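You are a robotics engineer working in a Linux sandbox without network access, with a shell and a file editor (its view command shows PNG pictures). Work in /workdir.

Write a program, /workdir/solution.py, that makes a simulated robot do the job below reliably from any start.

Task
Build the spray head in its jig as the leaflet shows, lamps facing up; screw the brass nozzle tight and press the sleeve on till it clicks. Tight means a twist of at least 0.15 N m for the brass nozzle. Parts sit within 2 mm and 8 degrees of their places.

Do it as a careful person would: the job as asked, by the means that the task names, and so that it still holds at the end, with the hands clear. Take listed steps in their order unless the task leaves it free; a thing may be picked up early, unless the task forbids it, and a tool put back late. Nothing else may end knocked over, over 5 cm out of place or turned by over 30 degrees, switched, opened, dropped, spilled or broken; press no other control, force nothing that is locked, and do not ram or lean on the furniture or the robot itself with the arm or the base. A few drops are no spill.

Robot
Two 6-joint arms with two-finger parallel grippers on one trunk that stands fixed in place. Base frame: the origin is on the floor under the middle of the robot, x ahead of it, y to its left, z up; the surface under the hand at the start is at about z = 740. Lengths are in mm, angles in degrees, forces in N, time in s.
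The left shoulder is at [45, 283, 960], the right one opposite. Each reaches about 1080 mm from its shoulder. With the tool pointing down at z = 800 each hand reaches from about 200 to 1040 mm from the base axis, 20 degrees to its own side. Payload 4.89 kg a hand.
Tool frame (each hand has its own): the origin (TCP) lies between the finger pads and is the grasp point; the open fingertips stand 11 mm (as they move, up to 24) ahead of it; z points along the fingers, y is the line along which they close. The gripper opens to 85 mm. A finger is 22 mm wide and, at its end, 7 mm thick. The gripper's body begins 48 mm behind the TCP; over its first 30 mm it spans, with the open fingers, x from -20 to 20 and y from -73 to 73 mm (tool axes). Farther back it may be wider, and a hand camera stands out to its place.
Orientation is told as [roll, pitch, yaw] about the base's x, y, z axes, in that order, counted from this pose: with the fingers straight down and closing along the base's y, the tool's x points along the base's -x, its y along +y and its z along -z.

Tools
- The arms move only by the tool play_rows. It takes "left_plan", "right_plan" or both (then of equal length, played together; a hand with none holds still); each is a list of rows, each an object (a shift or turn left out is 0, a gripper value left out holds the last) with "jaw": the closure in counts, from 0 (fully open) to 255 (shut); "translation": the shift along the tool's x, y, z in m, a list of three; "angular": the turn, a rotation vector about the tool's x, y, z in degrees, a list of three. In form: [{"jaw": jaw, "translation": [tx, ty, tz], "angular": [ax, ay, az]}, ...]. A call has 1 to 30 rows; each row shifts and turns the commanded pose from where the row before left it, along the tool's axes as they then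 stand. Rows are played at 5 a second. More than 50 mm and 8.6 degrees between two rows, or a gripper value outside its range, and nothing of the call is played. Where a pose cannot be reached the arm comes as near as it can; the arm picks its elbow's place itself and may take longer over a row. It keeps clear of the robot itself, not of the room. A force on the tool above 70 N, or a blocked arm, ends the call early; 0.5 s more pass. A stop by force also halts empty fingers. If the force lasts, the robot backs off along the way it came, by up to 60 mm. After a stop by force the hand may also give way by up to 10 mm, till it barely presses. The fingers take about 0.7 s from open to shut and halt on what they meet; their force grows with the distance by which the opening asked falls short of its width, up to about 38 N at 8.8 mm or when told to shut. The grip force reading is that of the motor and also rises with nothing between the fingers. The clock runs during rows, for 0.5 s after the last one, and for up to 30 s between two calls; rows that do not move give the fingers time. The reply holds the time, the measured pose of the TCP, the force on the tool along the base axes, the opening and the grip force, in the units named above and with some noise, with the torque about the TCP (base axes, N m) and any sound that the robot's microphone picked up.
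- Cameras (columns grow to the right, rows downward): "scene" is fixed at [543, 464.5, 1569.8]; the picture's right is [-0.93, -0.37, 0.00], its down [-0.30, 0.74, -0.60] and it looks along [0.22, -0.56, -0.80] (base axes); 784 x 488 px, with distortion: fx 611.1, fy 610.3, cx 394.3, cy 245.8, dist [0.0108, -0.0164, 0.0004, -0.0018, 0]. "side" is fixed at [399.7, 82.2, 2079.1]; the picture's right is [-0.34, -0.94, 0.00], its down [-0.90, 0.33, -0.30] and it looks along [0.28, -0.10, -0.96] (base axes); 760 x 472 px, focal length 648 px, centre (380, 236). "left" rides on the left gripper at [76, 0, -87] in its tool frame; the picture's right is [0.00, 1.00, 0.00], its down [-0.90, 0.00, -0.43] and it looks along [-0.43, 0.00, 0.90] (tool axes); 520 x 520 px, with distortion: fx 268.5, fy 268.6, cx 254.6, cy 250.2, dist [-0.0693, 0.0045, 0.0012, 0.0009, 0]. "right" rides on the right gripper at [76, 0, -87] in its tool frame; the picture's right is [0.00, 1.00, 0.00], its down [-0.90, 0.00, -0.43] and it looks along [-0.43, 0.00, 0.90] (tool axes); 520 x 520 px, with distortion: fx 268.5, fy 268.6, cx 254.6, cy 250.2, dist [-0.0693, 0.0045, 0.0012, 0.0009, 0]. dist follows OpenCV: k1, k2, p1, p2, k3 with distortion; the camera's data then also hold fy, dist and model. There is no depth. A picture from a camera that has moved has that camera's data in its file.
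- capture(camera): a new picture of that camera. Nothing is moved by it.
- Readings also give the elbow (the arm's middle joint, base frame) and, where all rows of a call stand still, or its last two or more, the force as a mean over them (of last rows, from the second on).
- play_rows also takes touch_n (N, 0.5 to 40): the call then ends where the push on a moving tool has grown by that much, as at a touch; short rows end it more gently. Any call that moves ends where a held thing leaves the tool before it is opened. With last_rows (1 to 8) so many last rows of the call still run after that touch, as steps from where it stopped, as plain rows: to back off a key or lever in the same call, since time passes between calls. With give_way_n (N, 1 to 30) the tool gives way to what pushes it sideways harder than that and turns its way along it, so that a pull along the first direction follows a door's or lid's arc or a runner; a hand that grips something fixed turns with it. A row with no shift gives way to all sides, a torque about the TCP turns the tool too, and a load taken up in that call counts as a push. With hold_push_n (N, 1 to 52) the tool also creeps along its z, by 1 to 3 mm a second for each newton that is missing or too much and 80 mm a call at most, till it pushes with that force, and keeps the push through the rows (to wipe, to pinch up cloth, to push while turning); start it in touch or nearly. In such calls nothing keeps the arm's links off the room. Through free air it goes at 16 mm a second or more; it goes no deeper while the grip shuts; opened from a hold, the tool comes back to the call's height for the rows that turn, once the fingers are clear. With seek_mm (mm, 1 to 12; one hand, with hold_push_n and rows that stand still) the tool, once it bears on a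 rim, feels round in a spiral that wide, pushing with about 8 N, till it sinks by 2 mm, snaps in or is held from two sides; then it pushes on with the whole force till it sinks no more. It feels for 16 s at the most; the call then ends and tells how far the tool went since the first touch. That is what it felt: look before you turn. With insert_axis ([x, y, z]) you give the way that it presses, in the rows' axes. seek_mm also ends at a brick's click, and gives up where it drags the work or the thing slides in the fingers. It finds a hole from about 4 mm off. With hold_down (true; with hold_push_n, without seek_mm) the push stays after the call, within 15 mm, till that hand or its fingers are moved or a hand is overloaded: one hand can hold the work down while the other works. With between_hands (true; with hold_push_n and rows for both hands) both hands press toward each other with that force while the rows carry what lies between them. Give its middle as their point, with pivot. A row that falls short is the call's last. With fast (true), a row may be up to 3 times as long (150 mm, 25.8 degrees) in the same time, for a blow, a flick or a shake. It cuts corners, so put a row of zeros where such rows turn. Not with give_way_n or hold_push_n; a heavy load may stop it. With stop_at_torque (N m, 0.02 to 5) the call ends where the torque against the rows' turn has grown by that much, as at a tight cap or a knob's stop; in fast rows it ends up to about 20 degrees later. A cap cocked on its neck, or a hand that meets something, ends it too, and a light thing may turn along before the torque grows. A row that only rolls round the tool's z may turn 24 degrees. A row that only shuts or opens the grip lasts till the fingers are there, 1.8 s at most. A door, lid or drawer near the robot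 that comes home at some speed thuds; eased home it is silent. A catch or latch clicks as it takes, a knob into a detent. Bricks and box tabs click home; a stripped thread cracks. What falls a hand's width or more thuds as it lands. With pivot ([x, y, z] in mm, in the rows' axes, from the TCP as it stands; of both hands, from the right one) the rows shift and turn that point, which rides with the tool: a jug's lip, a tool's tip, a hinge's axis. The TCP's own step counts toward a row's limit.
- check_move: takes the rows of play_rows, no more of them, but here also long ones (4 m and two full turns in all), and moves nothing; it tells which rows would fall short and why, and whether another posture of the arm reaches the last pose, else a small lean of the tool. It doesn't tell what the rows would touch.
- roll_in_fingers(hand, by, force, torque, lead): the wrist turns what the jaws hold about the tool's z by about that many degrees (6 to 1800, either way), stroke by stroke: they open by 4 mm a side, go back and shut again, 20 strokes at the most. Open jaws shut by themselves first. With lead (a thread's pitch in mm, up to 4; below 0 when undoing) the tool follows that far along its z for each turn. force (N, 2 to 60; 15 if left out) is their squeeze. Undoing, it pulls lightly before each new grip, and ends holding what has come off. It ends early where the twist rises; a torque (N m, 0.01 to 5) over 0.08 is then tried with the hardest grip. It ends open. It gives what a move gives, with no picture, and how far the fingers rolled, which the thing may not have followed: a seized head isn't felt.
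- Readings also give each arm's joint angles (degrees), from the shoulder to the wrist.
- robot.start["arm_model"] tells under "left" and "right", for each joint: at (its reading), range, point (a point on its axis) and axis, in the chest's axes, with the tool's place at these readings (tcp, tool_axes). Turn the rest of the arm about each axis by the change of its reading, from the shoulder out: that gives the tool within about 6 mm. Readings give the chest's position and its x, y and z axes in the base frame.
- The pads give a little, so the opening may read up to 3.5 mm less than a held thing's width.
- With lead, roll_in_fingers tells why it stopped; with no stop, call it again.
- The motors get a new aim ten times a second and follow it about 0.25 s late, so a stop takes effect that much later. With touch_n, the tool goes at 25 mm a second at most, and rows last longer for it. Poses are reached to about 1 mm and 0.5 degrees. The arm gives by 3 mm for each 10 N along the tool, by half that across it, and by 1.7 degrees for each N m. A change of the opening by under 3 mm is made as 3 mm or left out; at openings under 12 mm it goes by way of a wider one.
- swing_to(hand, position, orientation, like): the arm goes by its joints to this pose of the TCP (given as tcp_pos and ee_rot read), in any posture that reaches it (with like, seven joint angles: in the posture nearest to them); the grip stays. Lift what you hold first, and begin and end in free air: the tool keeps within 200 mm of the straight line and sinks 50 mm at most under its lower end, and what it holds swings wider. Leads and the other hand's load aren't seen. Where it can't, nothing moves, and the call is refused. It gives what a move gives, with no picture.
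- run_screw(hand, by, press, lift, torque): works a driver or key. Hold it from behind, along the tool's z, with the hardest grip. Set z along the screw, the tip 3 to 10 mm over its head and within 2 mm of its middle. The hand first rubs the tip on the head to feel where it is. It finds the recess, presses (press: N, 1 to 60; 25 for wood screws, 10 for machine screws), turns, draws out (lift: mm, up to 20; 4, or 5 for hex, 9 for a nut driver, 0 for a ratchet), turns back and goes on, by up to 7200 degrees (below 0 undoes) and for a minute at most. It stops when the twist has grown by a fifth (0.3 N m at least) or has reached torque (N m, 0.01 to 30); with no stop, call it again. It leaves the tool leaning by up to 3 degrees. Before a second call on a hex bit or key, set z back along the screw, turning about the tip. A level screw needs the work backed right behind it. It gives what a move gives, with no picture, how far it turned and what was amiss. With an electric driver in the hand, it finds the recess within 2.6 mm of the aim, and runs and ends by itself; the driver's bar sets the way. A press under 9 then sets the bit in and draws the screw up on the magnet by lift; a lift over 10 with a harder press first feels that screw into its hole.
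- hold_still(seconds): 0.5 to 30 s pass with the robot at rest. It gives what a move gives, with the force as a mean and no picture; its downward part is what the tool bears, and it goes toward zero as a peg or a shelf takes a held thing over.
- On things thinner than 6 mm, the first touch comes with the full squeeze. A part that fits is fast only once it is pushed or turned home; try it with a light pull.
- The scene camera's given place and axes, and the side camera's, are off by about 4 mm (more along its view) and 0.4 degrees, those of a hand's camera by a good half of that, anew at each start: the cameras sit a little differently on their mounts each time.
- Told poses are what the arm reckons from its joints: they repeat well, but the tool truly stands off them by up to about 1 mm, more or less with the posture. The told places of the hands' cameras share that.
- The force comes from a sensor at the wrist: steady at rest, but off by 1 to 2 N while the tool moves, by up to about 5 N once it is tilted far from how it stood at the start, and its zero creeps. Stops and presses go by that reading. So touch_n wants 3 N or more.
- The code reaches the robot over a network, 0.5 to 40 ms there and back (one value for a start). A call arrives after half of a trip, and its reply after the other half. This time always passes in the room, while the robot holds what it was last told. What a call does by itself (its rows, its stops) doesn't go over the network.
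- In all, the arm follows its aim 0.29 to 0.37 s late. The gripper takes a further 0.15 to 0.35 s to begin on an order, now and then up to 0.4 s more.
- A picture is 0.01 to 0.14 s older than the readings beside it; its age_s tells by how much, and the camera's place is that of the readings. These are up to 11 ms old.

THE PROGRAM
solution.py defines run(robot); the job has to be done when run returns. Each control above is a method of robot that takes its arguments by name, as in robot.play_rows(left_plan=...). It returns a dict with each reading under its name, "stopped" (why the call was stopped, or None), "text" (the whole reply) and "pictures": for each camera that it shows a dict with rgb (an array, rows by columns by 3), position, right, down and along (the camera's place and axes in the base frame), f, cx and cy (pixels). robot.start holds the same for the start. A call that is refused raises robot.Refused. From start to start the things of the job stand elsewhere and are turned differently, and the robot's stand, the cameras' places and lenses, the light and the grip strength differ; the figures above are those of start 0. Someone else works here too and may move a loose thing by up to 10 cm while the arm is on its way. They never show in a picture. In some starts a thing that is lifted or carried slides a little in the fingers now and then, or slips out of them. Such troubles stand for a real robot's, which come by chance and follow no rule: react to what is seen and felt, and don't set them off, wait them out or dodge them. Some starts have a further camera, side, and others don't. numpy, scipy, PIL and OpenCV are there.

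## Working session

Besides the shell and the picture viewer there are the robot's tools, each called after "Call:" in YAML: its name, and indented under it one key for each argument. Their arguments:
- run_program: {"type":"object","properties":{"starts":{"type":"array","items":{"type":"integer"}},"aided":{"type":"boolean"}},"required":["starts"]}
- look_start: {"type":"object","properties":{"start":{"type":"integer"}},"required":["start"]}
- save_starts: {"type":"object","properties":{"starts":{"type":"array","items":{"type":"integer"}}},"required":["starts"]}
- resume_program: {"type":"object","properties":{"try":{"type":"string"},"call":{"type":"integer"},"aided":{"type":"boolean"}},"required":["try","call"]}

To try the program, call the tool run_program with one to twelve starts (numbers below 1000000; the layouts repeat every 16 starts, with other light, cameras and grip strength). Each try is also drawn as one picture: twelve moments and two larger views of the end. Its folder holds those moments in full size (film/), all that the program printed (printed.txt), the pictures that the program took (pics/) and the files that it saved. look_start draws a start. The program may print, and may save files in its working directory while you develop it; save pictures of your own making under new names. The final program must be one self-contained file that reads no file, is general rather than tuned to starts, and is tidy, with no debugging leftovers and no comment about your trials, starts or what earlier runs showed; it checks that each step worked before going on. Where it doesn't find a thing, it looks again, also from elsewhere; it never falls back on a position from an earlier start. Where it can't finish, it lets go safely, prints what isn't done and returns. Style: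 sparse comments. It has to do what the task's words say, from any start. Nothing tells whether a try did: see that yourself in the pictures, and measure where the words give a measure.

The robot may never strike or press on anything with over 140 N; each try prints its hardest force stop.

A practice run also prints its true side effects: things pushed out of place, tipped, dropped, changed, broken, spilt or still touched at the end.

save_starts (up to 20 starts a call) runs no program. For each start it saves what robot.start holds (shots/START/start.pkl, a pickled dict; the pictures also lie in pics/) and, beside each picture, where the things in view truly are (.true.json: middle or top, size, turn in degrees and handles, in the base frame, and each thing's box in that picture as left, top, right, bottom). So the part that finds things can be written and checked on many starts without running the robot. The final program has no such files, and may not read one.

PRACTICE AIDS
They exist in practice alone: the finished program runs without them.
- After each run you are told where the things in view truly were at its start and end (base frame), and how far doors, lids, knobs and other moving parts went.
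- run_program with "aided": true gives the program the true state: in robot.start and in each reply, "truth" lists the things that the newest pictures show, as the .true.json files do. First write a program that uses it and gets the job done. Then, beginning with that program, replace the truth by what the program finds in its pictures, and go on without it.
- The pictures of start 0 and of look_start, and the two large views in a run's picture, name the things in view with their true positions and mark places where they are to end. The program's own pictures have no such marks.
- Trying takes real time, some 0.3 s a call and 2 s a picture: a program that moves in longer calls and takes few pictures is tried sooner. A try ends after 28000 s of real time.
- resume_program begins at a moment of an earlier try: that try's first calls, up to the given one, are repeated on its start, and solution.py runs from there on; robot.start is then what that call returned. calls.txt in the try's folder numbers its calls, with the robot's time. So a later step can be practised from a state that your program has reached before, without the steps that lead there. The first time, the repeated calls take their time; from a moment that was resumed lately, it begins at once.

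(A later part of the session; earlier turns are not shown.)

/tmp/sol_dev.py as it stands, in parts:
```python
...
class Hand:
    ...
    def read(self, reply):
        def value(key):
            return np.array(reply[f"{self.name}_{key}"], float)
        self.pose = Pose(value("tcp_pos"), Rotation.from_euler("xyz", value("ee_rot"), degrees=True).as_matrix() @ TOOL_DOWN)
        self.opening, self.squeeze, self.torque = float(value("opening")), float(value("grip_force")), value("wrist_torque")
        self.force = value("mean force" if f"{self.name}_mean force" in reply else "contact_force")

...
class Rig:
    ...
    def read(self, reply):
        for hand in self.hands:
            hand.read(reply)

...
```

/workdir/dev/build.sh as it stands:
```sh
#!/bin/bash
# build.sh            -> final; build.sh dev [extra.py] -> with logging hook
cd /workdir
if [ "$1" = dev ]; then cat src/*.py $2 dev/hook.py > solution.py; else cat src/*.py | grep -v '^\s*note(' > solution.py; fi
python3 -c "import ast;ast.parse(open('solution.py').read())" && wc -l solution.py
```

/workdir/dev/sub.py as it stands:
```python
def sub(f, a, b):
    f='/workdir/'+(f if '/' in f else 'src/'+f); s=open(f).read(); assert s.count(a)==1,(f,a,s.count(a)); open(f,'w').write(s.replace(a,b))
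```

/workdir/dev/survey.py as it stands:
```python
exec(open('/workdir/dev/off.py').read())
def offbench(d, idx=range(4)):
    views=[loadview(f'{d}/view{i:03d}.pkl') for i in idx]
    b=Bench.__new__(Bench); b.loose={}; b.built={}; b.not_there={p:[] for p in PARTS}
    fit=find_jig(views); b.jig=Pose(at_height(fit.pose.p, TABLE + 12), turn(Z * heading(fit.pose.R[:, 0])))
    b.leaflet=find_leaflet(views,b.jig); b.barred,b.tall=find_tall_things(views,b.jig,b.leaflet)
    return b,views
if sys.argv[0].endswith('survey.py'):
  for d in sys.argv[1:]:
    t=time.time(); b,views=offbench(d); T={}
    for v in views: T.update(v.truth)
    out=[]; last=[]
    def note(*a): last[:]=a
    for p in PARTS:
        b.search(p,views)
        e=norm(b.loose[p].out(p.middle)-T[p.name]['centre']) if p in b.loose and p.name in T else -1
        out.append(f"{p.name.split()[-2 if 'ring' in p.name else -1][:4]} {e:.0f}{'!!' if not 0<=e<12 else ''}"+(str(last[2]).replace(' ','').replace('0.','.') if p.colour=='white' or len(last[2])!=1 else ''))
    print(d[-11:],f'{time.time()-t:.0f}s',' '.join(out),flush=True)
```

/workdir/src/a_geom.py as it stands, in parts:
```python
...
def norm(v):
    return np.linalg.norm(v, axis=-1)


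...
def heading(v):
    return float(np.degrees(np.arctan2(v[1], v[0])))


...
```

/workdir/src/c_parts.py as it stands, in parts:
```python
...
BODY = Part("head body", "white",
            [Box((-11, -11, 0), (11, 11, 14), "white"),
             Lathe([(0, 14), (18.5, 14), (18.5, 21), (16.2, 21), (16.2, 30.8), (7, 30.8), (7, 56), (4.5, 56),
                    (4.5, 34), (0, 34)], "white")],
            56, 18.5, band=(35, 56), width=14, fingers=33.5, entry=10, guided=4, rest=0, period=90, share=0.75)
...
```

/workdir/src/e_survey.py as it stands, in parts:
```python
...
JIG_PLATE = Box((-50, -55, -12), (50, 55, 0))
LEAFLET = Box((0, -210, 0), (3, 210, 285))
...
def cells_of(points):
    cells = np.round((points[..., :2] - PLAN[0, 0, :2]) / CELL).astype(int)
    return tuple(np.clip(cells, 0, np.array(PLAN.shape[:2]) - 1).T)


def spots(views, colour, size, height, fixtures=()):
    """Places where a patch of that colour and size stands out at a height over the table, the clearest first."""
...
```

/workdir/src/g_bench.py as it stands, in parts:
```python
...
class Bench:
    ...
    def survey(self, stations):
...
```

```bash
cd /workdir; cat src/g_bench.py
```

```text
# ---------------------------------------------------------------- moving about and looking

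CRUISE = 55.0
SURVEYS = [((830, 215), (590, 170)), ((700, 400), (720, 130), (880, 330), (450, 300))]


class Bench:
    """What is known of the things on the table, and the ways to move among them."""

    def __init__(self, robot):
        self.rig = Rig(robot)
        self.hands = self.rig.hands
        self.jig = self.leaflet = self.barred = self.tall = None
        self.loose, self.built, self.overview = {}, {}, []
        self.not_there = {part: [] for part in PARTS}

    def nearest(self, point):
        return min(self.hands, key=lambda h: norm(h.shoulder - point))

    def obstacles(self, without=None):
        sheet = grid((210, 12, Y), (144, 12, Z)) + Z * 144
        plate, frame = grid((50, 5, X), (55, 5, Y)), grid((26, 4.3, X), (26, 4.3, Y)) + Z * 10
        cloud = [self.tall, self.leaflet.out(sheet), self.jig.out(plate), self.jig.out(frame)]
        cloud += [pose.out(part.skin) for part, pose in {**self.loose, **self.built}.items() if part is not without]
        return np.concatenate(cloud)

    def stack(self, without=None):
        return [(p.round, pose) for p, pose in self.built.items() if p is not without] + [([JIG], self.jig)]

    def fixtures(self):
        return [([LEAFLET], self.leaflet), ([JIG_PLATE], self.jig)] + self.stack()

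    def room(self, hand, tool, points, opening):
        """The gap that a hand, with what it holds, would leave to the points."""
        gap = min(*finger_room(tool, opening, points), wrist_room(hand, tool, points))
        if hand.held:
            local = (tool @ hand.held.pose).into(points)
            gap = min(gap, *(s.distance(local).min() for s in hand.held.part.round))
        return gap

    def altitude(self, hand, tool, opening):
        """How far the lowest point of a hand, with what it holds, would be over the table."""
        points = hand_corners(round(opening)).reshape(-1, 3)
        if hand.held:
            points = np.r_[points, hand.held.pose.out(hand.held.part.skin)]
        return tool.out(points)[:, 2].min() - TABLE

    def route(self, hand, goal, opening):
        """The ends of the lowest clear way across, over where the hand is and over the goal."""
        points, start = self.obstacles(), hand.aim
        for height in range(int(min(start.p[2], goal.p[2])), 1100, 15):
            ends = [Pose(at_height(p.p, max(height, p.p[2])), p.R) for p in (start, goal)]
            if all(self.altitude(hand, p, opening) > CRUISE and self.room(hand, p, points, opening) > 14
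                   for p in [ends[0]] + hand.path(ends[1:], 25, ends[0])):
                return ends
        raise Trouble(f"no clear way for the {hand.name} arm")

    def travel(self, hand, goal, opening=None):
        """Up, across and down; the last bit by feel where a stray part could be in the way."""
        widest = max(hand.opening, opening or 0)
        up, over = self.route(hand, goal, widest)
        near = goal.moved(Z * np.clip(CRUISE - self.altitude(hand, goal, widest), 0, over.p[2] - goal.p[2]))
        if widest > hand.opening + 3 and up.p[2] > hand.aim.p[2] + 5:
            hand.move(up)
        reply = hand.move(up, over, near, opening=opening)
        arrived = not reply["stopped"] and norm(hand.pose.p - near.p) < 5
        if arrived and near.p[2] > goal.p[2] + 1:
            arrived = not hand.move(goal, stride=5, touch_n=8)["stopped"]
        if not arrived:
            hand.move(hand.aim.moved(25 * unit(up.p - hand.aim.p) + Z * 25), stride=15)
            raise Trouble(f"the {hand.name} arm did not get to its place")

    def park(self, hand):
        home = Pose((470, 400 * hand.side, 980), tool_axes(0))
        if norm(hand.pose.p - home.p) > 20:
            self.travel(hand, home, 85.3)

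    def look_from(self, hand, tool):
        """Takes an open hand to the nearest pose, drawn back and up from this one, that is free and within reach."""
        points, back = self.obstacles(), unit(at_height(hand.shoulder - tool.p, 0))
        for rise, away in sorted(product(range(0, 121, 20), range(0, 181, 20)), key=sum):
            pose = tool.moved(back * away + Z * rise)
            if hand.reaches(pose) and self.room(hand, pose, points, 85) > 18 and self.altitude(hand, pose, 85) > 43:
                return self.travel(hand, pose, 85.3)
        raise Trouble("no place to look from")

    def survey(self, stations):
        views = []
        self.rig.move({h: [Pose(at_height(h.aim.p, 1000), h.aim.R)] for h in self.hands if h.aim.p[2] < 960})
        for x, y in stations:
            self.rig.move({h: [Pose((x, y * h.side, 1030 if x > 850 else 1000), tool_axes(0))] for h in self.hands},
                          openings=dict.fromkeys(self.hands, 85.3))
            views += [h.look() for h in self.hands]
        self.overview = views
        if self.jig is None:
            fit = find_jig(views)
            if fit is None or fit.share < 0.7:
                return
            self.jig = Pose(at_height(fit.pose.p, TABLE + 12), turn(Z * heading(fit.pose.R[:, 0])))
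            self.leaflet = find_leaflet(views, self.jig)
            self.barred, self.tall = find_tall_things(views, self.jig, self.leaflet)
            note("jig", self.jig.p, fit.score, "leaflet", self.leaflet.p)
        for part in PARTS:
            if part not in self.built:
                self.search(part, views)

    def possible(self, part, pose, give):
        """Whether a loose part could be at this pose without reaching into the table, the jig or the work."""
        skin = pose.out(part.skin)
        local = self.jig.into(skin)
        out = np.abs(local[:, :2]).max(1)
        floor = np.select([(out < 13) & (part is BODY), out < 24, out < 47], [-5, 5, -5], -12 - give)
        inside = [s.depth_at(place.into(skin)).max() for p, place in self.built.items() for s in p.round]
        return (local[:, 2] > floor).all() and max(inside, default=0) < 3

    def locate(self, part, views, spot, reach, close):
        by_jig = norm((spot - self.jig.p)[:2]) < 80
        floors = (0, 4, 8, 12, 17, 22) if part.length < part.radius else FLOORS[:4 if by_jig else 2]
        return locate(part, views, spot, reach, self.fixtures(), floors, close or by_jig and bool(self.not_there[part]),
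                      lambda pose: self.possible(part, pose, 5 if close else 25))

    def search(self, part, views):
        """Looks for a part all over the views. One that went missing at the jig may lie on it without standing out."""
        def worth(fit):
            misled = sum(norm(fit.pose.out(part.middle) - p) < 25 for p in self.not_there[part])
            return fit.score * fit.share ** 2 * 0.6 ** misled
        masks = [(LEAFLET, self.leaflet), (JIG_PLATE if part.colour == "white" else JIG, self.jig)]
        places = spots(views, part.colour, 2 * part.radius, min(part.radius, part.length) + 4, masks)
        places = [p for p in places if not self.barred[cells_of(p)]][:7 if part.colour == "white" else 4]
        if any(norm((p - self.jig.p)[:2]) < 80 for p in self.not_there[part]):
            places += [self.jig.p + 33 * level(a) for a in range(0, 360, 60)]
        fits = []
        for spot in places:
            some = best_views(views, spot)
            fit = some and self.locate(part, some, spot, 15 + 0.6 * part.radius, False)
            if fit and fit.score > 0.12 and fit.share > 0.75 * part.share and not self.barred[cells_of(fit.pose.out(part.middle))]:
                fits.append(fit)
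                if fit.share > part.share + 0.1 and worth(fit) > 0.55 * part.share ** 2:
                    break
        self.loose.pop(part, None)
        if fits:
            self.loose[part] = max(fits, key=worth).pose
        note("search", part.name, [(round(f.score, 2), round(f.share, 2)) for f in fits], fits and _err(part, self.loose[part]))

    def inspect(self, part, leniency):
        """Looks closely, from two sides, where the part was last seen. Gives the views if it is there."""
        spot = self.loose[part].out(part.middle)
        hand = self.nearest(spot)
        self.park(self.rig.other(hand))
        yaw, views = hand.facing(spot), []
        for side in sorted((-60, 60), key=lambda s: norm(spot + s * level(yaw + 90) - hand.pose.p)):
            place = at_height(spot - 20 * level(yaw) + side * level(yaw + 90), TABLE + 115)
            self.look_from(hand, Pose(place, tool_axes(yaw, -20)))
            views.append(hand.look())
        fit = self.locate(part, views, spot, 12, True)
        fit = fit and completed(part, fit, views, self.fixtures())
        note("inspect", part.name, hand.name, fit and fit.score, fit and fit.share, fit and _err(part, fit.pose), yaw)
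        if not fit or fit.score < 0.2 - leniency / 3 or fit.share < part.share - leniency:
            self.not_there[part].append(spot)
            return self.search(part, views)
        self.loose[part] = fit.pose
        return views

    def find(self, part):
        surveys = iter(SURVEYS * 2)
        for misses in range(12):
            if part in self.loose and misses % 4 < 3:
                views = self.inspect(part, 0.012 * misses)
                if views:
                    return views
            elif stations := next(surveys, None):
                self.survey(stations)
        raise Missing(f"the {part.name} is nowhere to be seen")

    def watch(self, hand, height):
        """Brings the other hand's camera to look across the working hand's own."""
        watcher = self.rig.other(hand)
        yaw = heading(hand.aim.R[:, 1]) - 90 + 85 * hand.side
        R = tool_axes(yaw, -35)
        eye = self.jig.p + Z * (height + 75) - 190 * level(yaw)
        self.look_from(watcher, Pose(eye - R @ watcher.mount.p, R))

    def sight(self, hand, mark, others):
        """A picture, how far off it shows the mark (a built part, or with None the jig), and the line of sight."""
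        shapes, pose = (mark.round, self.built[mark]) if mark else ([JIG], self.jig)
        others = [s for s in self.stack() if s[1] is not pose] + list(others)
        view = hand.look()
        shifts = grid((6, 0.7, view.camera.R[:, 0]), (6, 0.7, view.camera.R[:, 1]))
        _, near = best_shift(shapes, pose, [view], shifts, others)
        fit = best_fit(refine(shapes, start, [view], windows, (1.5, 1.5, 1.5, 0.02, 0.02, 0.02 if mark else 0.5), others)
                       for start, windows in ((near, (3, 2, 1.5, 1.5)), (pose, (3, 2, 1.5, 1.5)), (pose, (7, 5, 3, 2, 1.5))))
        note("  sight", view.index, fit.score, fit.share, fit.count, fit.pose.p - pose.p)
        if fit.score < 0.15:
            raise Disturbed("the work in the jig is not seen as it was left")
        seen = pose.out(trace(shapes, fit.pose, view, others).point.mean(0))
        return view, Pose(fit.pose.p - pose.p, fit.pose.R), unit(seen - view.camera.p)

    def register(self, hand, mark, others=()):
        """Corrects the known place of the work to where this hand sees it."""
        view, off, ray = self.sight(hand, mark, others)
        shift = off.p - ray * off.p[2] / min(ray[2], -0.7)
        view.camera = view.camera.moved(-Z * shift[2])
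        self.jig = Pose(self.jig.p + at_height(shift, 0), self.jig.R if mark else turn(Z * heading(off.R[:, 0])))
        self.built = {part: pose.moved(at_height(shift, 0)) for part, pose in self.built.items()}
        return view

    def both_views(self, hand, mark, others):
        """Pictures from both hands that agree on the place of the mark."""
        own = self.register(hand, mark, others)
        view, off, ray = self.sight(self.rig.other(hand), mark, others)
        view.camera = view.camera.moved(ray * (off.p @ ray) - off.p)
        return [own, view]
```

```bash
cd /workdir; cat src/h_job.py; cat dev/plan.py dev/hook.py dev/inject2.py; cat /tmp/t1.py
```

```text
# ---------------------------------------------------------------- the job

Held = namedtuple("Held", "part pose")
NUDGES = [np.zeros(3)] * 2 + [0.5 * level(a) for a in (0, 120, 240)] + [0.9 * level(a) for a in (60, 180, 300)]


class Job(Bench):
    def __init__(self, robot):
        super().__init__(robot)
        self.tight = self.clicked = False
        self.unchecked, self.failed_grips, self.failed_spots = None, [], []

    # ------------------------------------------------------------ taking and laying down

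    def top(self):
        """The height of what stands in the jig, over the pocket's floor."""
        return max([10] + [pose.p[2] + part.length - self.jig.p[2] for part, pose in self.built.items()])

    def over_jig(self, hand, held, height):
        """The tool's pose that holds a part upright over the jig, with the wrist towards its own arm."""
        centre = self.built.get(BODY, self.jig).p
        yaw = hand.facing(centre) - heading(held.pose.R.T @ Y) + 90
        if held.part.period:
            yaw += wrap(heading(self.jig.R[:, 0]) - yaw, held.part.period)
        return Pose(at_height(centre, self.jig.p[2] + height), turn(Z * yaw)) @ held.pose.inverse()

    def holding(self, part, tool):
        """How a loose part would sit in a hand; one that fits both ways up has its upper end towards the wrist."""
        inside = tool.inverse() @ self.loose[part]
        if part.reversible and inside.axis[2] > 0:
            inside = inside @ Pose(2 * part.middle, turn(X * 180))
        return Held(part, inside)

    def best_grip(self, found):
        def cost(grip):
            return grip.cost + 12 * sum(norm(grip.tool.p - t.p) < 12 and norm(turn_of(grip.tool.R @ t.R.T)) < 22
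                                        for t in self.failed_grips)
        return min((g._replace(cost=cost(g)) for g in found), key=lambda g: g.cost, default=None)

    def grip_to_fit(self, part, views):
        pose, points, found = self.loose[part], self.obstacles(part), []
        pitches = [(0, 0), (-12, 4), (-24, 8), (-36, 13)] if stands(pose) else [(-45, 0), (-52, 2), (-38, 2), (-58, 5)]
        for grip in grips(self.hands, part, pose, pitches, points, views):
            ends = [self.over_jig(grip.hand, self.holding(part, grip.tool), h) for h in (part.rest, self.top() + 30)]
            if all(grip.hand.reaches(end) for end in ends):
                askew = abs(wrap(heading(ends[0].R[:, 1]) - 90 - grip.hand.facing(self.jig.p)))
                found.append(grip._replace(cost=grip.cost + askew / 4))
        return self.best_grip(found)

    def grip_to_move(self, part, views):
        pose = self.loose[part]
        if not stands(pose):
            pitches = [(s * (90 + k), abs(k) / 8) for s in (-1, 1) for k in (0, -15, 15, -30, 30, -45, 45)]
        elif pose.axis[2] > 0 or part.reversible:
            pitches = [(k, abs(k) / 8) for k in (0, -15, 15, -30, 30, 45)]
        else:
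            pitches = [(-108, 0), (-118, 3), (180, 30)] if part is LAMP else [(-135, 0), (-127, 2), (180, 30)]
        return self.best_grip(grips(self.hands, part, pose, pitches, self.obstacles(part), views, to_insert=False))

    def take(self, part, grip):
        hand, pose, points = grip.hand, self.loose[part], self.obstacles()
        self.park(self.rig.other(hand))
        back = next((b for b in range(35, 100, 10) if self.room(hand, grip.tool @ Pose(-Z * b), points, grip.opening) > 6
                     and self.altitude(hand, grip.tool @ Pose(-Z * b), grip.opening) > 25), 60)
        self.failed_grips.append(grip.tool)
        self.travel(hand, grip.tool @ Pose(-Z * back), grip.opening)
        view = hand.look()
        _, near = best_shift(part.round, pose, [view], grid((5, 0.7, X), (5, 0.7, Y)), self.fixtures())
        fit = refine(part.round, near, [view], (3, 2, 1.5), (3, 3, 0.3, 1, 1, 2), self.fixtures(), part.middle)
        shift = at_height(fit.pose.out(part.middle) - pose.out(part.middle), 0)
        note("pregrasp", hand.name, grip.cost, back, fit.score, fit.share, shift, _err(part, pose.moved(shift)))
        if fit.score < 0.13 or fit.share < 0.72 * part.share:
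            raise Trouble(f"the {part.name} is no longer where it was")
        tool = grip.tool.moved(shift)
        self.loose[part] = pose.moved(shift)
        hand.move(tool @ Pose(-Z * back), tool, stride=5, touch_n=6)
        reached = tool.into(hand.pose.p)[2] > -3
        if reached:
            hand.wait(2, opening=0)
        note("gripped", hand.opening, hand.squeeze, tool.into(hand.pose.p)[2])
        if not reached or not -4.5 < hand.opening - part.width < 2.5:
            hand.wait(2, opening=grip.opening)
            hand.move(tool @ Pose(-Z * back), stride=15)
            raise Trouble(f"the fingers did not get hold of the {part.name}")
        inside = self.holding(part, hand.pose).pose
        hand.held = Held(part, inside.moved(-Y * inside.out(Z * np.mean(part.band))[1]))
        del self.loose[part]
        self.unchecked = None
        hand.move(hand.aim.moved(Z * 30), stride=10)
        self.failed_grips.pop()

    def let_go(self, hand):
        part, hand.held = hand.held.part, None
        hand.wait(2, opening=part.width + 12)
        hand.move(hand.aim @ Pose(-Z * 55), stride=15)

    def set_down(self, hand):
        """Puts the held part on bare table: standing if the grip allows, else lying, or tipped so that it falls face up."""
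        part, inside = hand.held
        rise = heading((TOOL_DOWN @ inside.axis)[::2])
        choices = [wrap(rise - goal) for goal in ((90, 22, 158) if part is LAMP else (90, 0, 180))]
        pitch = choices[0] if -46 < choices[0] < 55 else min(choices, key=abs)
        pitch = np.clip(pitch, -46 if part is LAMP or pitch == choices[0] else -33, 62)
        points = self.obstacles()
        spot = bare_spot(self.overview, np.vstack([points, *self.failed_spots]), np.array([560, 130 * hand.side, TABLE]))
        self.failed_spots.append(spot)
        ways = []
        for yaw in hand.facing(spot) + np.array([90, -90, 60, -60, 120, -120]):
            tool = Pose((0, 0, 0), tool_axes(yaw, pitch))
            skin, corners = (tool @ inside).out(part.skin), tool.out(hand_corners(round(part.width)))[..., 2].min(1)
            lowest = min(skin[:, 2].min(), corners.min() - 1.5, np.delete(corners, SLIM).min() - 8)
            tool = tool.moved(spot - at_height(skin.mean(0), lowest))
            cost = grip_cost(hand, tool, part.width + 12, points)
            if cost is not None and hand.reaches(tool) and hand.reaches(tool.moved(Z * 80)):
                ways.append((cost + 0.5 * len(ways), tool))
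        if not ways:
            raise Trouble(f"no place to put the {part.name} down")
        tool = min(ways, key=lambda w: w[0])[1]
        note("set down", part.name, rise, pitch, spot)
        self.park(self.rig.other(hand))
        self.travel(hand, tool.moved(Z * 25))
        hand.move(tool, stride=3, touch_n=4)
        self.loose[part] = hand.pose @ inside
        self.failed_spots.pop()
        self.let_go(hand)

    # ------------------------------------------------------------ fitting

    def guide(self, part):
        """The built part that this one goes on or into."""
        return {BODY: None, CORE: STRAINER}.get(part, BODY)

    def height(self, hand):
        return (hand.pose @ hand.held.pose).p[2] - self.jig.p[2]

    def measure_held(self, hand):
        """Where the held part is, seen against what it has to fit. It may have slid or swivelled between the pads."""
        part, tool = hand.held.part, hand.pose
        guess = tool @ hand.held.pose
        views = self.both_views(hand, self.guide(part), [(part.shapes, guess)])
        pinch, stack = guess.out(Z * np.mean(part.band)), self.stack()
        shifts = grid((8, 1, tool.R[:, 0]), (2, 1, tool.R[:, 1]), (8, 1, tool.axis))
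        tries = [best_shift(part.round, Pose(pinch, turn(tool.R[:, 1] * k)) @ guess.moved(-pinch), views, shifts, stack)
                 for k in (0, -8, 8, -16, 16, -26, 26)]
        starts = [guess] + [pose for _, pose in sorted(tries, key=lambda t: -t[0])[:2]]
        fit = best_fit(refine(part.round, pose, views, (4, 3, 2, 1.5, 1.5), (3, 3, 3, 4, 4, 4), stack, part.middle)
                       for pose in starts)
        fit = completed(part, fit, views, stack)
        note("  held", fit.score, fit.share, fit.count, "off", fit.pose.p - guess.p, turn_of(fit.pose.R @ guess.R.T), "rel", fit.pose.p - at_height(self.built.get(self.guide(part), self.jig).p, 752), fit.pose.axis[:2])
        if fit.score < 0.12 or fit.share < 0.45 or angle(fit.pose.axis, guess.axis) > 45:
            raise Trouble(f"the {part.name} is not seen in the fingers")
        pose = fit.pose if part.period else Pose(fit.pose.p, swing(guess.axis, fit.pose.axis) @ guess.R)
        hand.held = Held(part, tool.inverse() @ pose)
        return pose

    def centred(self, hand, height):
        """The tool's pose that holds its part straight over its place, at a height over the pocket's floor."""
        part, now = hand.held.part, hand.aim @ hand.held.pose
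        R = swing(now.axis, Z) @ now.R
        if part.period:
            R = turn(Z * wrap(heading(self.jig.R[:, 0]) - heading(R[:, 0]), part.period)) @ R
        centre = self.built.get(self.guide(part), self.jig).p
        return Pose(at_height(centre, self.jig.p[2] + height), R) @ hand.held.pose.inverse()

    def lower(self, hand, height, nudge=0, stride=1.7):
        """Centres the held part and takes it straight down. Tells whether it went freely."""
        before = hand.force[2]
        goals = [self.centred(hand, h).moved(nudge) for h in (self.height(hand), height)]
        reply = hand.move(*goals, stride=stride, touch_n=5)
        note("  lowered", height, self.height(hand), hand.force[2] - before, bool(reply["stopped"]))
        return not reply["stopped"] and hand.force[2] - before < 3

    def insert(self, hand):
        part = hand.held.part
        for _ in range(2):
            self.park(self.rig.other(hand))
            self.travel(hand, self.over_jig(hand, hand.held, self.top() + 17))
            self.watch(hand, part.entry)
            self.measure_held(hand)
            if norm(turn_of(self.centred(hand, 0).R @ hand.aim.R.T)) < 12:
                break
        if part is NOZZLE:
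            self.sight(hand, CORE, [(part.shapes, hand.pose @ hand.held.pose)])
        self.lower(hand, part.entry + 4, stride=4)
        for nudge in NUDGES:
            self.measure_held(hand)
            # The thin ring would swivel in the fingers before a catch is felt, so its start is checked by eye.
            if part is not LAMP or (self.lower(hand, part.entry - 2.2, nudge) and angle(self.measure_held(hand).axis, Z) < 5):
                self.lower(hand, part.rest - 1.5, nudge)
                if part is BODY and self.height(hand) > part.guided:
                    hand.wait(3, hold_push_n=8, seek_mm=2.5)
                if self.height(hand) < part.guided:
                    return
            note("  CAUGHT", part.name)
            hand.move(hand.aim.moved(Z * 6), stride=3)
        raise Trouble(f"the {part.name} does not go in")

    def face_work(self, hand, height):
        self.park(self.rig.other(hand))
        self.look_from(hand, Pose(self.jig.p + Z * (max(self.top(), height) + 65), tool_axes(hand.facing(self.jig.p))))
        self.watch(hand, height)

    def on_work(self, hand, part):
        """Looks for a part in its place, else higher up and askew on the work. Gives its fit or None, and the views."""
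        def place():
            return Pose(self.built.get(BODY, self.jig).p + Z * part.rest, self.jig.R)
        views = self.both_views(hand, None if part is BODY else BODY, [(part.shapes, place())])
        stack, span = self.stack(part), (max(self.top(), part.entry) - part.rest) / 2 + 2
        lowest = NOZZLE_HOME - part.rest if part is NOZZLE else 0
        searches = [([np.zeros(3)], grid((1, 1, X), (1, 1, Y), (4, 0.5, Z)) + Z * (lowest + 2.5), 1),
                    ([np.zeros(3)] + [level(a) * 20 for a in range(0, 360, 45)],
                     grid((4, 1, X), (4, 1, Y), (span, 1, Z)) + Z * (span + 3), 5)]
        for leans, shifts, slack in searches:
            tries = [best_shift(part.round, Pose(place().p, turn(lean) @ self.jig.R), views, shifts, stack) for lean in leans]
            fit = best_fit(refine(part.round, pose, views, (3, 2, 1.5, 1.5), (1, 1, 1, slack, slack, 1), stack, part.middle)
                           for _, pose in sorted(tries, key=lambda t: -t[0])[:3])
            fit = completed(part, fit, views, stack)
            note("  on work", part.name, fit.score, fit.share, fit.count, fit.pose.p - self.jig.p, fit.pose.axis[:2], _truth.get(part.name, {}).get("foot_top_z"), _truth.get(part.name, {}).get("tilt"), _truth.get(part.name, {}).get("yaw"))
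            if fit.score > 0.25 and fit.share > 0.62 and fit.count > 25:
                return fit, views
        return None, views

    def check(self, hand, part):
        """Counts a part as built if it is seen in its place. Gives the views if it is seen on the work at all."""
        fit, views = self.on_work(hand, part)
        if fit is None:
            self.loose.setdefault(part, part.placed(at_height(self.jig.p - X * 45, TABLE + 20), Z))
            return None
        rise, lean = fit.pose.p[2] - self.jig.p[2] - part.rest, angle(fit.pose.axis, Z)
        # A lamp ring that hangs just short is taken down by the lens ring, whose own height is checked.
        if (rise < 8 and lean < 20) if part is LAMP else (rise < 2.5 and lean < 8):
            self.built[part] = Pose(at_height(fit.pose.p, self.jig.p[2] + part.rest), self.jig.R)
            self.loose.pop(part, None)
            self.unchecked = None
        else:
            self.loose[part] = fit.pose
        return views

    def fit(self, part):
        views = None
        if self.unchecked is part:
            hand = self.nearest(self.jig.p)
            self.face_work(hand, part.entry)
            views = self.check(hand, part)
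            if part in self.built:
                return
        for moves in range(4):
            views = views or self.find(part)
            grip = self.grip_to_fit(part, views)
            note("grip", grip and grip.cost)
            if grip and grip.cost < 30 + 15 * moves:
                break
            other = self.grip_to_move(part, views)
            note("move grip", other and other.cost)
            if grip and (not other or other.cost > grip.cost - 10):
                break
            if not other or moves == 3:
                raise Trouble(f"the {part.name} cannot be gripped where it lies")
            self.take(part, other)
            self.set_down(other.hand)
            views = None
        self.take(part, grip)
        self.insert(grip.hand)
        self.unchecked = part
        self.let_go(grip.hand)
        self.check(grip.hand, part)
        if part not in self.built:
            raise Trouble(f"the {part.name} is not seen in its place")

    # ------------------------------------------------------------ fastening

    def come_down_on(self, part, opening, height):
        """Brings a hand's fingertips, centred on a built part, down to a height on it or to a touch."""
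        hand = self.nearest(self.jig.p)
        self.park(self.rig.other(hand))
        R = tool_axes(hand.facing(self.jig.p))

        def tips_at(h):
            return Pose(self.built[part].p + Z * (h + fingertip(opening)), R)
        self.travel(hand, tips_at(part.length + 25), opening)
        self.register(hand, part)
        hand.move(tips_at(part.length + 25), tips_at(height), stride=4, touch_n=5)
        return hand, hand.pose.p[2] - tips_at(0).p[2]

    def tighten(self):
        hand, tips = self.come_down_on(NOZZLE, 38, 18)
        stopped = False
        for _ in range(5 if tips < 22 else 0):
            reply = hand.call("roll_in_fingers", by=1500, force=15, torque=NOZZLE_TWIST, lead=NOZZLE_LEAD)
            stopped = "torque asked for" in (reply["stopped"] or "")
            if stopped:
                break
        hand.move(hand.aim.moved(Z * 55), stride=15)
        self.face_work(hand, NOZZLE.entry)
        fit, _ = self.on_work(hand, NOZZLE)
        if not (stopped and fit and fit.pose.p[2] - self.jig.p[2] < NOZZLE_HOME + 2):
            raise Disturbed("the brass nozzle is not screwed down tight")
        self.built[NOZZLE] = Pose(self.built[BODY].p + Z * NOZZLE_HOME)
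        self.tight = True

    def press(self):
        hand, tips = self.come_down_on(SLEEVE, 33, SLEEVE.length - 4)
        for push in (32, 42, 50) if abs(tips - SLEEVE.length) < 4 else ():
            self.clicked = bool(hand.wait(10, hold_push_n=push).get("heard"))
            if self.clicked:
                break
        # The arm has given under the push, so the first of the way up only takes the load off.
        hand.move(hand.aim.moved(Z * (4 + 0.3 * max(hand.force[2], 0))), stride=5)
        hand.wait(2, opening=50)
        hand.move(hand.aim.moved(Z * 45), stride=15)
        if not self.clicked:
            raise Disturbed("the head sleeve did not click")

    # ------------------------------------------------------------ keeping going

    def steps_left(self):
        steps = []
        for part in PARTS:
            if part not in self.built:
                steps.append((f"fit the {part.name}", partial(self.fit, part)))
            if part is NOZZLE and not self.tight:
                steps.append(("screw the brass nozzle tight", self.tighten))
        return steps + [("press the head sleeve on", self.press)] * (not self.clicked)

    def free_hands(self):
        """Notes where a part has fallen, and lays down one that is still held."""
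        for hand in self.hands:
            if hand.lost_its_part():
                part, inside = hand.held
                fell = (hand.pose @ inside).out(part.middle)
                self.loose[part], hand.held = part.placed(at_height(fell, TABLE + part.radius), X), None
                if norm((fell - self.jig.p)[:2]) < 25:
                    self.unchecked = part
                hand.move(hand.aim.moved(Z * 40), stride=15)
        for hand in self.hands:
            if hand.held:
                self.set_down(hand)

    def attempt(self, *actions):
        """Gives the weight of the setback that ended the actions, 0 if there was none."""
        try:
            for action in actions:
                action()
            return 0
        except (Trouble, self.rig.robot.Refused) as trouble:
            print(f"Setback: {trouble}.")
            note("TROUBLE", trouble)
            if isinstance(trouble, Disturbed) and self.built:
                self.unchecked = self.built.popitem()[0]
                self.tight = self.tight and NOZZLE in self.built
            return 4 if isinstance(trouble, Missing) else 1

    def work(self):
        setbacks = Counter()
        while steps := self.steps_left():
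            name, step = steps[0]
            if setbacks[name] >= 10:
                return
            look_afresh = [partial(self.survey, SURVEYS[0])] * (setbacks[name] % 3 == 2)
            setbacks[name] += self.attempt(self.free_hands, *look_afresh, step)

    def leave(self):
        if all(self.attempt(self.free_hands) for _ in range(3)):
            self.attempt(*(partial(self.let_go, hand) for hand in self.hands if hand.held))
        for hand in self.hands if self.jig else ():
            if self.attempt(partial(self.park, hand)):
                self.attempt(partial(hand.move, hand.aim.moved(Z * 100)))


def run(robot):
    job = Job(robot)
    job.work()
    job.leave()
    left = [name for name, _ in job.steps_left()]
    print("Not done: " + "; ".join(left) + "." if left else "The spray head is built.")
exec(open('/workdir/dev/off.py').read())
class FakeRobot:
    def __init__(s, n): s.start = pickle.load(open(f'/workdir/shots/{n}/start.pkl', 'rb'))
def offjob(n):
    job = Job(FakeRobot(n)); r = glob.glob(f'/workdir/runs/00[56]_start{n}')[0]
    views = [loadview(f) for f in sorted(glob.glob(r + '/view*.pkl'))]; job.overview = views; job.truth = views[-1].truth
    c = f'/tmp/off{n}.pkl'
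    if not os.path.exists(c):
        fit = find_jig(views); job.jig = Pose(at_height(fit.pose.p, 752), turn(Z * heading(fit.pose.R[:, 0]))); job.leaflet = find_leaflet(views, job.jig)
        for p in PARTS:
            t = job.truth[p.name]; m = np.array(t['centre'], float)
            f = job.locate(p, best_views(views, m) or views, m, 8)
            job.loose[p] = p.placed(m, Z) if t['tilt'] < 5 and p in (BODY, LAMP, LENS, CORE, STRAINER) else p.placed(m, f.pose.axis)
        pickle.dump([(q.p, q.R) for q in [job.jig, job.leaflet] + [job.loose[p] for p in PARTS]], open(c, 'wb'))
    q = [Pose(*a) for a in pickle.load(open(c, 'rb'))]
    job.jig, job.leaflet = q[:2]; job.barred, job.tall = find_tall_things(views, job.jig, job.leaflet); job.loose = dict(zip(PARTS, q[2:]))
    return job
def gs(g):
    if not g: return 'NONE'
    w = g.tool.p - 242 * g.tool.axis
    return '%s%.0f' % (g.hand.name[0], g.cost) + ('/t%.0f' % angle(g.tool.axis, -Z) if angle(g.tool.axis, -Z) > 6 else '') + ('/W(%.0f,%.0f)' % tuple(w[:2]) if w[0] > 850 and abs(w[1]) > 280 else '')
if __name__ == '__main__' and len(sys.argv) > 1:
  for n in map(int, sys.argv[1:]):
    job = offjob(n); out = []; t0 = time.time()
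    for p in PARTS:
        v = best_views(job.overview, job.loose[p].p); g = job.grip_to_fit(p, v); s = p.name[-4:] + ':' + gs(g)
        if not g or g.cost > 30: s += '(move ' + gs(job.grip_to_move(p, v)) + ')'
        out.append(s); del job.loose[p]; job.built[p] = Pose(job.jig.p + Z * p.rest)
    print(n, job.jig.p[:2].round(), ' '.join(out), '%.0fs' % (time.time() - t0), flush=True)


import pickle as _pk, time as _tm
np.set_printoptions(suppress=True, precision=2, linewidth=200)
_log = dict(views=[], notes=[])
_look = Hand.look
def _hooked(self):
    v = _look(self); o = self.rig.other(self); pic = _last_pic[0]
    v.index = len(_log['views'])
    _pk.dump(dict(name=self.name, pic={k: pic[k] for k in pic}, tool=(v.tool.p, v.tool.R), mount=(self.mount.p, self.mount.R), opening=self.opening,
                  other=(o.pose.p, o.pose.R, o.opening), truth=dict(_truth)), open('view%03d.pkl' % v.index, 'wb'))
    _log['views'].append(1)
    return v
Hand.look = _hooked
_last_pic = [None]; _truth = {}
class _Spy:
    def __init__(s, robot):
        s._r = robot; s.start = robot.start; s.Refused = robot.Refused; s._see(robot.start); s.n = 0; s.t = 0
        s.f = open('trace.txt', 'w')
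    def _see(s, r):
        for t in r.get('truth') or []:
            if isinstance(t, dict): _truth[t['name']] = t
    def __getattr__(s, k):
        f = getattr(s._r, k)
        def g(**kw):
            _dump(s.n)
            r = f(**kw); s._see(r); s.n += 1; s.t = r.get('t', s.t)
            if k == 'capture':
                _last_pic[0] = r['pictures'][kw['camera']]
                s.f.write('%d capture %s view%03d\n' % (s.n, kw['camera'], len(_log['views'])))
            elif k != 'check_move':
                hs = [h for h in ('left', 'right') if h + '_plan' in kw or kw.get('hand') == h]
                opts = {a: b for a, b in kw.items() if not a.endswith('_plan')}
                s.f.write('%d t%.1f %s %s %s' % (s.n, s.t, k, opts or '', ' | '.join('%s n%d %s %s F%s T%s o%s g%s' % (h[0], len(kw.get(h + '_plan', [])), r[h + '_tcp_pos'], r[h + '_ee_rot'], r[h + '_contact_force'], r[h + '_wrist_torque'], r[h + '_opening'], r[h + '_grip_force']) for h in hs)))
                known = ("left joints allow a turn about the tool's z of", "right joints allow a turn about the tool's z of", 'stopped', 'text', 't', 'pictures', 'truth', 'chest position', 'chest axes')
                extra = {a: b for a, b in r.items() if a not in known and not any(a == h + '_' + x for h in ('left', 'right') for x in ('tcp_pos', 'ee_rot', 'contact_force', 'wrist_torque', 'opening', 'grip_force', 'joint angles', 'elbow', 'mean force'))}
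                s.f.write((' STOP ' + str(r['stopped']).split('; the commanded')[0].replace('the force on the tool changed by as much as was asked', 'touch') if r['stopped'] else '') + (' EXTRA ' + str(extra) if extra else '') + '\n')
            s.f.flush()
            return r
        return g
_job = [None]; _states = {}
_init = Job.__init__
def _pr(p): return None if p is None else (p.p.tolist(), p.R.tolist())
def _dump(n):
    j = _job[0]
    if j is None or not hasattr(j, 'built'): return
    _states[n] = dict(jig=_pr(j.jig), leaflet=_pr(j.leaflet), loose={p.name: _pr(q) for p, q in j.loose.items()}, built={p.name: _pr(q) for p, q in j.built.items()},
                      hands=[dict(mount=_pr(h.mount), told=_pr(h.told_mount), shoulder=h.shoulder.tolist(), held=h.held and (h.held.part.name, _pr(h.held.pose))) for h in j.hands])
    _pk.dump(_states, open('states.pkl', 'wb'))
def _hinit(self, robot):
    _job[0] = self
    S = globals().get('_STATE')
    if not S: return _init(self, robot)
    reply = robot.hold_still(seconds=0.5); P = {p.name: p for p in PARTS}
    def _h(h, rig, name):
        d = S['hands'][name == 'right']; h.rig, h.name, h.side = rig, name, 1 if name == 'left' else -1
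        h.shoulder = np.array(d['shoulder']); h.read(reply); h.aim, h.doubt = h.pose, 1.0
        h.mount, h.told_mount = Pose(*d['mount']), Pose(*d['told']); h.held = d['held'] and Held(P[d['held'][0]], Pose(*d['held'][1]))
    Hand.__init__ = _h; _init(self, robot)
    self.jig, self.leaflet = Pose(*S['jig']), Pose(*S['leaflet'])
    self.loose = {P[k]: Pose(*v) for k, v in S['loose'].items()}; self.built = {P[k]: Pose(*v) for k, v in S['built'].items()}
Job.__init__ = _hinit
_spy = [None]
def note(*a):
    _spy[0].f.write('   # ' + ' '.join(str(np.round(x, 2)) if isinstance(x, (float, np.ndarray, np.floating)) else str(x) for x in a) + '\n'); _spy[0].f.flush()
def _err(part, pose):
    t = _truth.get(part.name); m = pose.out(part.middle)
    return 'at %s ax %s' % (np.round(m), np.round(pose.axis, 2)) + (' err %s' % np.round(m - t['centre'], 1) if t else '')
_run = run
def run(robot):
    _spy[0] = _Spy(robot)
    _run(_spy[0])


_insert = Job.insert
_dropped = set()
def _dropping(self, hand):
    part = hand.held.part
    if part in _dropped:
        return _insert(self, hand)
    _dropped.add(part)
    rng = np.random.default_rng(int(abs(self.jig.p[0] * 1000 + self.jig.p[1] * 777)) + len(_dropped))
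    self.park(self.rig.other(hand))
    at = self.over_jig(hand, hand.held, self.top() + 17).moved(level(rng.uniform(0, 360)) * rng.choice([1.5, 3, 6, 12]))
    self.travel(hand, at)
    if rng.uniform() < 0.5: self.watch(hand, part.entry)
    held, hand.held = hand.held, None
    hand.wait(2, opening=part.width + 14)
    hand.wait(3, opening=0)
    hand.held = held
    note("INJECTED DROP", part.name, (at @ held.pose).p - self.jig.p)
    raise Trouble("a part slipped out of the fingers")
Job.insert = _dropping
exec(open('/workdir/dev/plan.py').read().split("if __name__")[0])
for n,part,f in ((0,BODY,'head'),(14,LAMP,'lamp')):
    job=offjob(n); job.loose[part]=Pose(*pickle.load(open(f'/tmp/pose_{f}.pkl','rb')))
    if part is LAMP: del job.loose[BODY]; job.built[BODY]=job.jig
    t=time.time(); print(part.name, gs(job.grip_to_fit(part,[])), gs(job.grip_to_move(part,[])), time.time()-t)
```

```bash
cd /workdir; cat dev/sub.py; python3 - <<'E'
exec(open('dev/sub.py').read())
sub('g_bench.py', 'by_jig = norm((spot - self.jig.p)[:2]) < 80\n', 'by_jig = bool(norm((spot - self.jig.p)[:2]) < 80)\n')
E
sed -i 's/f = job.locate(p, best_views(views, m) or views, m, 8)/f = job.locate(p, best_views(views, m) or views, m, 8, True)/' dev/plan.py
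ls /tmp/off*.pkl /tmp/pose*; export OMP_NUM_THREADS=1; dev/build.sh dev; timeout 500 python3 /tmp/t1.py
```

```text
def sub(f, a, b):
    f='/workdir/'+(f if '/' in f else 'src/'+f); s=open(f).read(); assert s.count(a)==1,(f,a,s.count(a)); open(f,'w').write(s.replace(a,b))
/tmp/off10.pkl
/tmp/off11.pkl
/tmp/off12.pkl
/tmp/off13.pkl
/tmp/off14.pkl
/tmp/off15.pkl
/tmp/off3.pkl
/tmp/off8.pkl
/tmp/off9.pkl
/tmp/pose_head.pkl
/tmp/pose_lamp.pkl
1646 solution.py
head body NONE l12/t33 2.178328275680542
lamp ring l8/t45 l6 1.7146062850952148
```

```bash
cd /workdir; export OMP_NUM_THREADS=1; time (ls -d runs/01[23]_* | xargs -P2 -n7 python3 dev/survey.py)
```

```text
012_start10 26s body 1[(.52,.94)] lamp 1 lens 1 stra 5 core 1 nozz 2 slee 1[(.62,1.0)]
013_start20 49s body 11[(.34,.69)] lamp 4 lens 3[(.27,.48),(.45,.58),(.36,1.0)] stra 3[(.26,.72),(.26,.74)] core 2 nozz 1 slee 1[(.52,.96)]
012_start12 23s body 1[(.27,.6),(.5,.89)] lamp 1 lens 1 stra 4 core 2 nozz 2 slee 1[(.59,.99)]
012_start13 26s body 18!![(.5,.92)] lamp 12!! lens 2 stra 2 core 2 nozz 2 slee 2[(.6,.98)]
013_start21 38s body 2[(.4,.86)] lamp 2 lens 0 stra 4 core 4 nozz 6 slee 1[(.45,.93)]
012_start15 18s body 2[(.53,.91)] lamp 14!! lens 5 stra 2 core 1 nozz 1 slee 1[(.55,.99)]
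013_start22 33s body 401!![(.32,.68),(.35,.7)] lamp 3 lens 3 stra 3 core 1 nozz 1 slee 2[(.67,.99)]
013_start16 37s body 3[(.44,.84)] lamp 8 lens 2 stra 2 core 3 nozz 2 slee 2[(.69,.98)]
013_start23 20s body 1[(.32,.71),(.47,.94)] lamp 10 lens 1 stra 2 core 2 nozz 2 slee 2[(.68,.96)]
013_start17 26s body 2[(.45,.86)] lamp 3 lens 1 stra 3 core 2 nozz 2 slee 1[(.53,.97)]
013_start19 22s body 15!![(.56,.96)] lamp 0 lens 1 stra 2 core 1 nozz 12!! slee 2[(.49,.99)]
013_start25 48s body 2[(.35,.84)] lamp 3 lens 2 stra 4 core 1 nozz 2 slee 1[(.44,.94)]
013_start27 27s body 6[(.53,.9)] lamp 5 lens 1 stra 2 core 2 nozz 4 slee 1[(.67,1.0)]
013_start30 24s body 16!![(.33,.67),(.53,.92)] lamp 2 lens 1 stra 2 core 2 nozz 0 slee 2[(.79,1.0)]
real	3m59.226s
user	6m53.493s
sys	0m1.530s
```

```bash
cd /workdir; cat dev/survey.py; grep -n "search\|inspect" runs/013_start22/trace.txt | head -20; ls runs/013_start22 | head -20
```

```text
exec(open('/workdir/dev/off.py').read())
def offbench(d, idx=range(4)):
    views=[loadview(f'{d}/view{i:03d}.pkl') for i in idx]
    b=Bench.__new__(Bench); b.loose={}; b.built={}; b.not_there={p:[] for p in PARTS}
    fit=find_jig(views); b.jig=Pose(at_height(fit.pose.p, TABLE + 12), turn(Z * heading(fit.pose.R[:, 0])))
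    b.leaflet=find_leaflet(views,b.jig); b.barred,b.tall=find_tall_things(views,b.jig,b.leaflet)
    return b,views
if sys.argv[0].endswith('survey.py'):
  for d in sys.argv[1:]:
    t=time.time(); b,views=offbench(d); T={}
    for v in views: T.update(v.truth)
    out=[]; last=[]
    def note(*a): last[:]=a
    for p in PARTS:
        b.search(p,views)
        e=norm(b.loose[p].out(p.middle)-T[p.name]['centre']) if p in b.loose and p.name in T else -1
        out.append(f"{p.name.split()[-2 if 'ring' in p.name else -1][:4]} {e:.0f}{'!!' if not 0<=e<12 else ''}"+(str(last[2]).replace(' ','').replace('0.','.') if p.colour=='white' or len(last[2])!=1 else ''))
    print(d[-11:],f'{time.time()-t:.0f}s',' '.join(out),flush=True)
8:   # search head body [(0.34, 0.7), (0.43, 0.88), (0.19, 0.4), (0.22, 0.28), (0.15, 0.25)] at [827. -27. 770.] ax [0.02 0.01 1.  ] err [-1.8 -0.5  1.7]
9:   # search lamp ring [(0.28, 0.7)] at [709.  58. 762.] ax [-0.04 -0.    1.  ] err [-1.8  0.3  1.8]
10:   # search lens ring [(0.54, 0.93)] at [782. 135. 757.] ax [-0.06  0.07  1.  ] err [-2.  -1.2  1.3]
11:   # search strainer [(0.35, 0.77), (0.36, 0.76)] at [675. -48. 754.] ax [ 0.01 -0.01  1.  ] err [-1.8  0.7  1.7]
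12:   # search swirl core [(0.58, 1.0)] at [ 675. -227.  749.] ax [ 0.01 -0.    1.  ] err [-0.8  0.4 -0.2]
13:   # search brass nozzle [(0.42, 0.86)] at [ 668. -128.  752.] ax [-0.89  0.45 -0.02] err [-1.1  0.6  0.7]
14:   # search head sleeve [(0.67, 0.99), (0.2, 0.45), (0.22, 0.45), (0.5, 0.6), (0.26, 0.45)] at [ 809. -420.  760.] ax [-0.95  0.3   0.01] err [-1.1  1.2  0.5]
20:   # inspect head body right 0.58 0.92 at [828. -26. 769.] ax [-0.01 -0.    1.  ] err [-1.4  0.3  1.5] 18.21
60:   # inspect lamp ring left 0.45 0.87 at [710.  58. 761.] ax [ 0.01 -0.01  1.  ] err [-1.3 -0.1  0.5] -18.74
108:   # inspect lens ring left 0.52 0.91 at [783. 135. 757.] ax [-0.01  0.01  1.  ] err [-1.4 -1.1  0.6] -11.61
145:   # inspect strainer right 0.42 0.91 at [675. -48. 754.] ax [-0.02 -0.01  1.  ] err [-1.7  0.7  1.8] 20.39
182:   # inspect swirl core right 0.52 1.0 at [ 675. -226.  751.] ax [-0.04 -0.    1.  ] err [-1.2  0.5  1.6] 5.46
219:   # inspect brass nozzle right 0.35 0.92 at [ 668. -129.  753.] ax [-0.9   0.44 -0.  ] err [-1.4  0.5  1.6] 14.16
272:   # inspect head sleeve right 0.61 0.93 at [ 809. -420.  760.] ax [-0.96  0.29 -0.  ] err [-1.3  1.1  0.9] -10.29
289:   # inspect head sleeve right 0.15 0.33 at [ 812. -311.  760.] ax [-0.22  0.95  0.22] err [-24.6 -39.9  -7.3] -2.83
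290:   # search head sleeve [(0.22, 0.4), (0.29, 0.48), (0.38, 0.94), (0.18, 0.4), (0.1, 0.33)] at [ 836. -270.  768.] ax [-0.83  0.55  0.  ] err [-1.3  0.8  0.9]
295:   # inspect head sleeve right 0.4 0.95 at [ 836. -270.  768.] ax [-0.83  0.55  0.01] err [-1.2  0.7  0.7] 1.16
calls.txt
film
film.png
pics
printed.txt
solution.py
states.pkl
trace.txt
view000.pkl
view001.pkl
view002.pkl
view003.pkl
view004.pkl
view005.pkl
view006.pkl
view007.pkl
view008.pkl
view009.pkl
view010.pkl
view011.pkl
```

```bash
cd /workdir; export OMP_NUM_THREADS=1; cat > /tmp/t2.py <<'E'
exec(open('/workdir/dev/survey.py').read())
b,views=offbench('runs/013_start22')
print(b.jig.p,b.leaflet.p,heading(b.leaflet.R[:,1])-90)
part=BODY
masks = [(LEAFLET, b.leaflet), (JIG_PLATE, b.jig)]
pl=spots(views, part.colour, 2 * part.radius, min(part.radius, part.length) + 4, masks)
for p in pl[:14]: print(p.round(), b.barred[cells_of(p)])
pl=spots(views, part.colour, 2 * part.radius, min(part.radius, part.length) + 4, [])
print('nomask')
for p in pl[:14]: print(p.round(), b.barred[cells_of(p)])
from PIL import Image
Image.fromarray(np.vstack([np.hstack([np.clip(v.image,0,255).astype(np.uint8) for v in views[k:k+2]]) for k in (0,2)])).save('/tmp/b.png')
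E
python3 /tmp/t2.py
```

```text
[ 781.78 -104.48  752.  ] [ 897.78 -209.48  740.  ] -5.0
[825. -25. 762.] False
[ 821. -426.  762.] False
[692.  25. 762.] False
[ 718. -332.  762.] False
[ 729. -220.  762.] False
[694. 158. 762.] False
[798.  43. 762.] False
[ 833. -333.  762.] False
[ 835. -220.  762.] False
[974.  -8. 762.] False
[800.  94. 762.] False
[802. 160. 762.] False
[741.  28. 762.] False
[689.  63. 762.] False
nomask
[ 806. -420.  762.] False
[827. -21. 762.] False
[748. -72. 762.] False
[ 752. -145.  762.] False
[ 810. -145.  762.] False
[ 885. -399.  762.] False
[818. -75. 762.] False
[692.  25. 762.] False
[ 817. -104.  762.] False
[916. -17. 762.] False
[ 718. -332.  762.] False
[ 734. -110.  762.] False
[1026.   36.  762.] False
[ 729. -220.  762.] False
```

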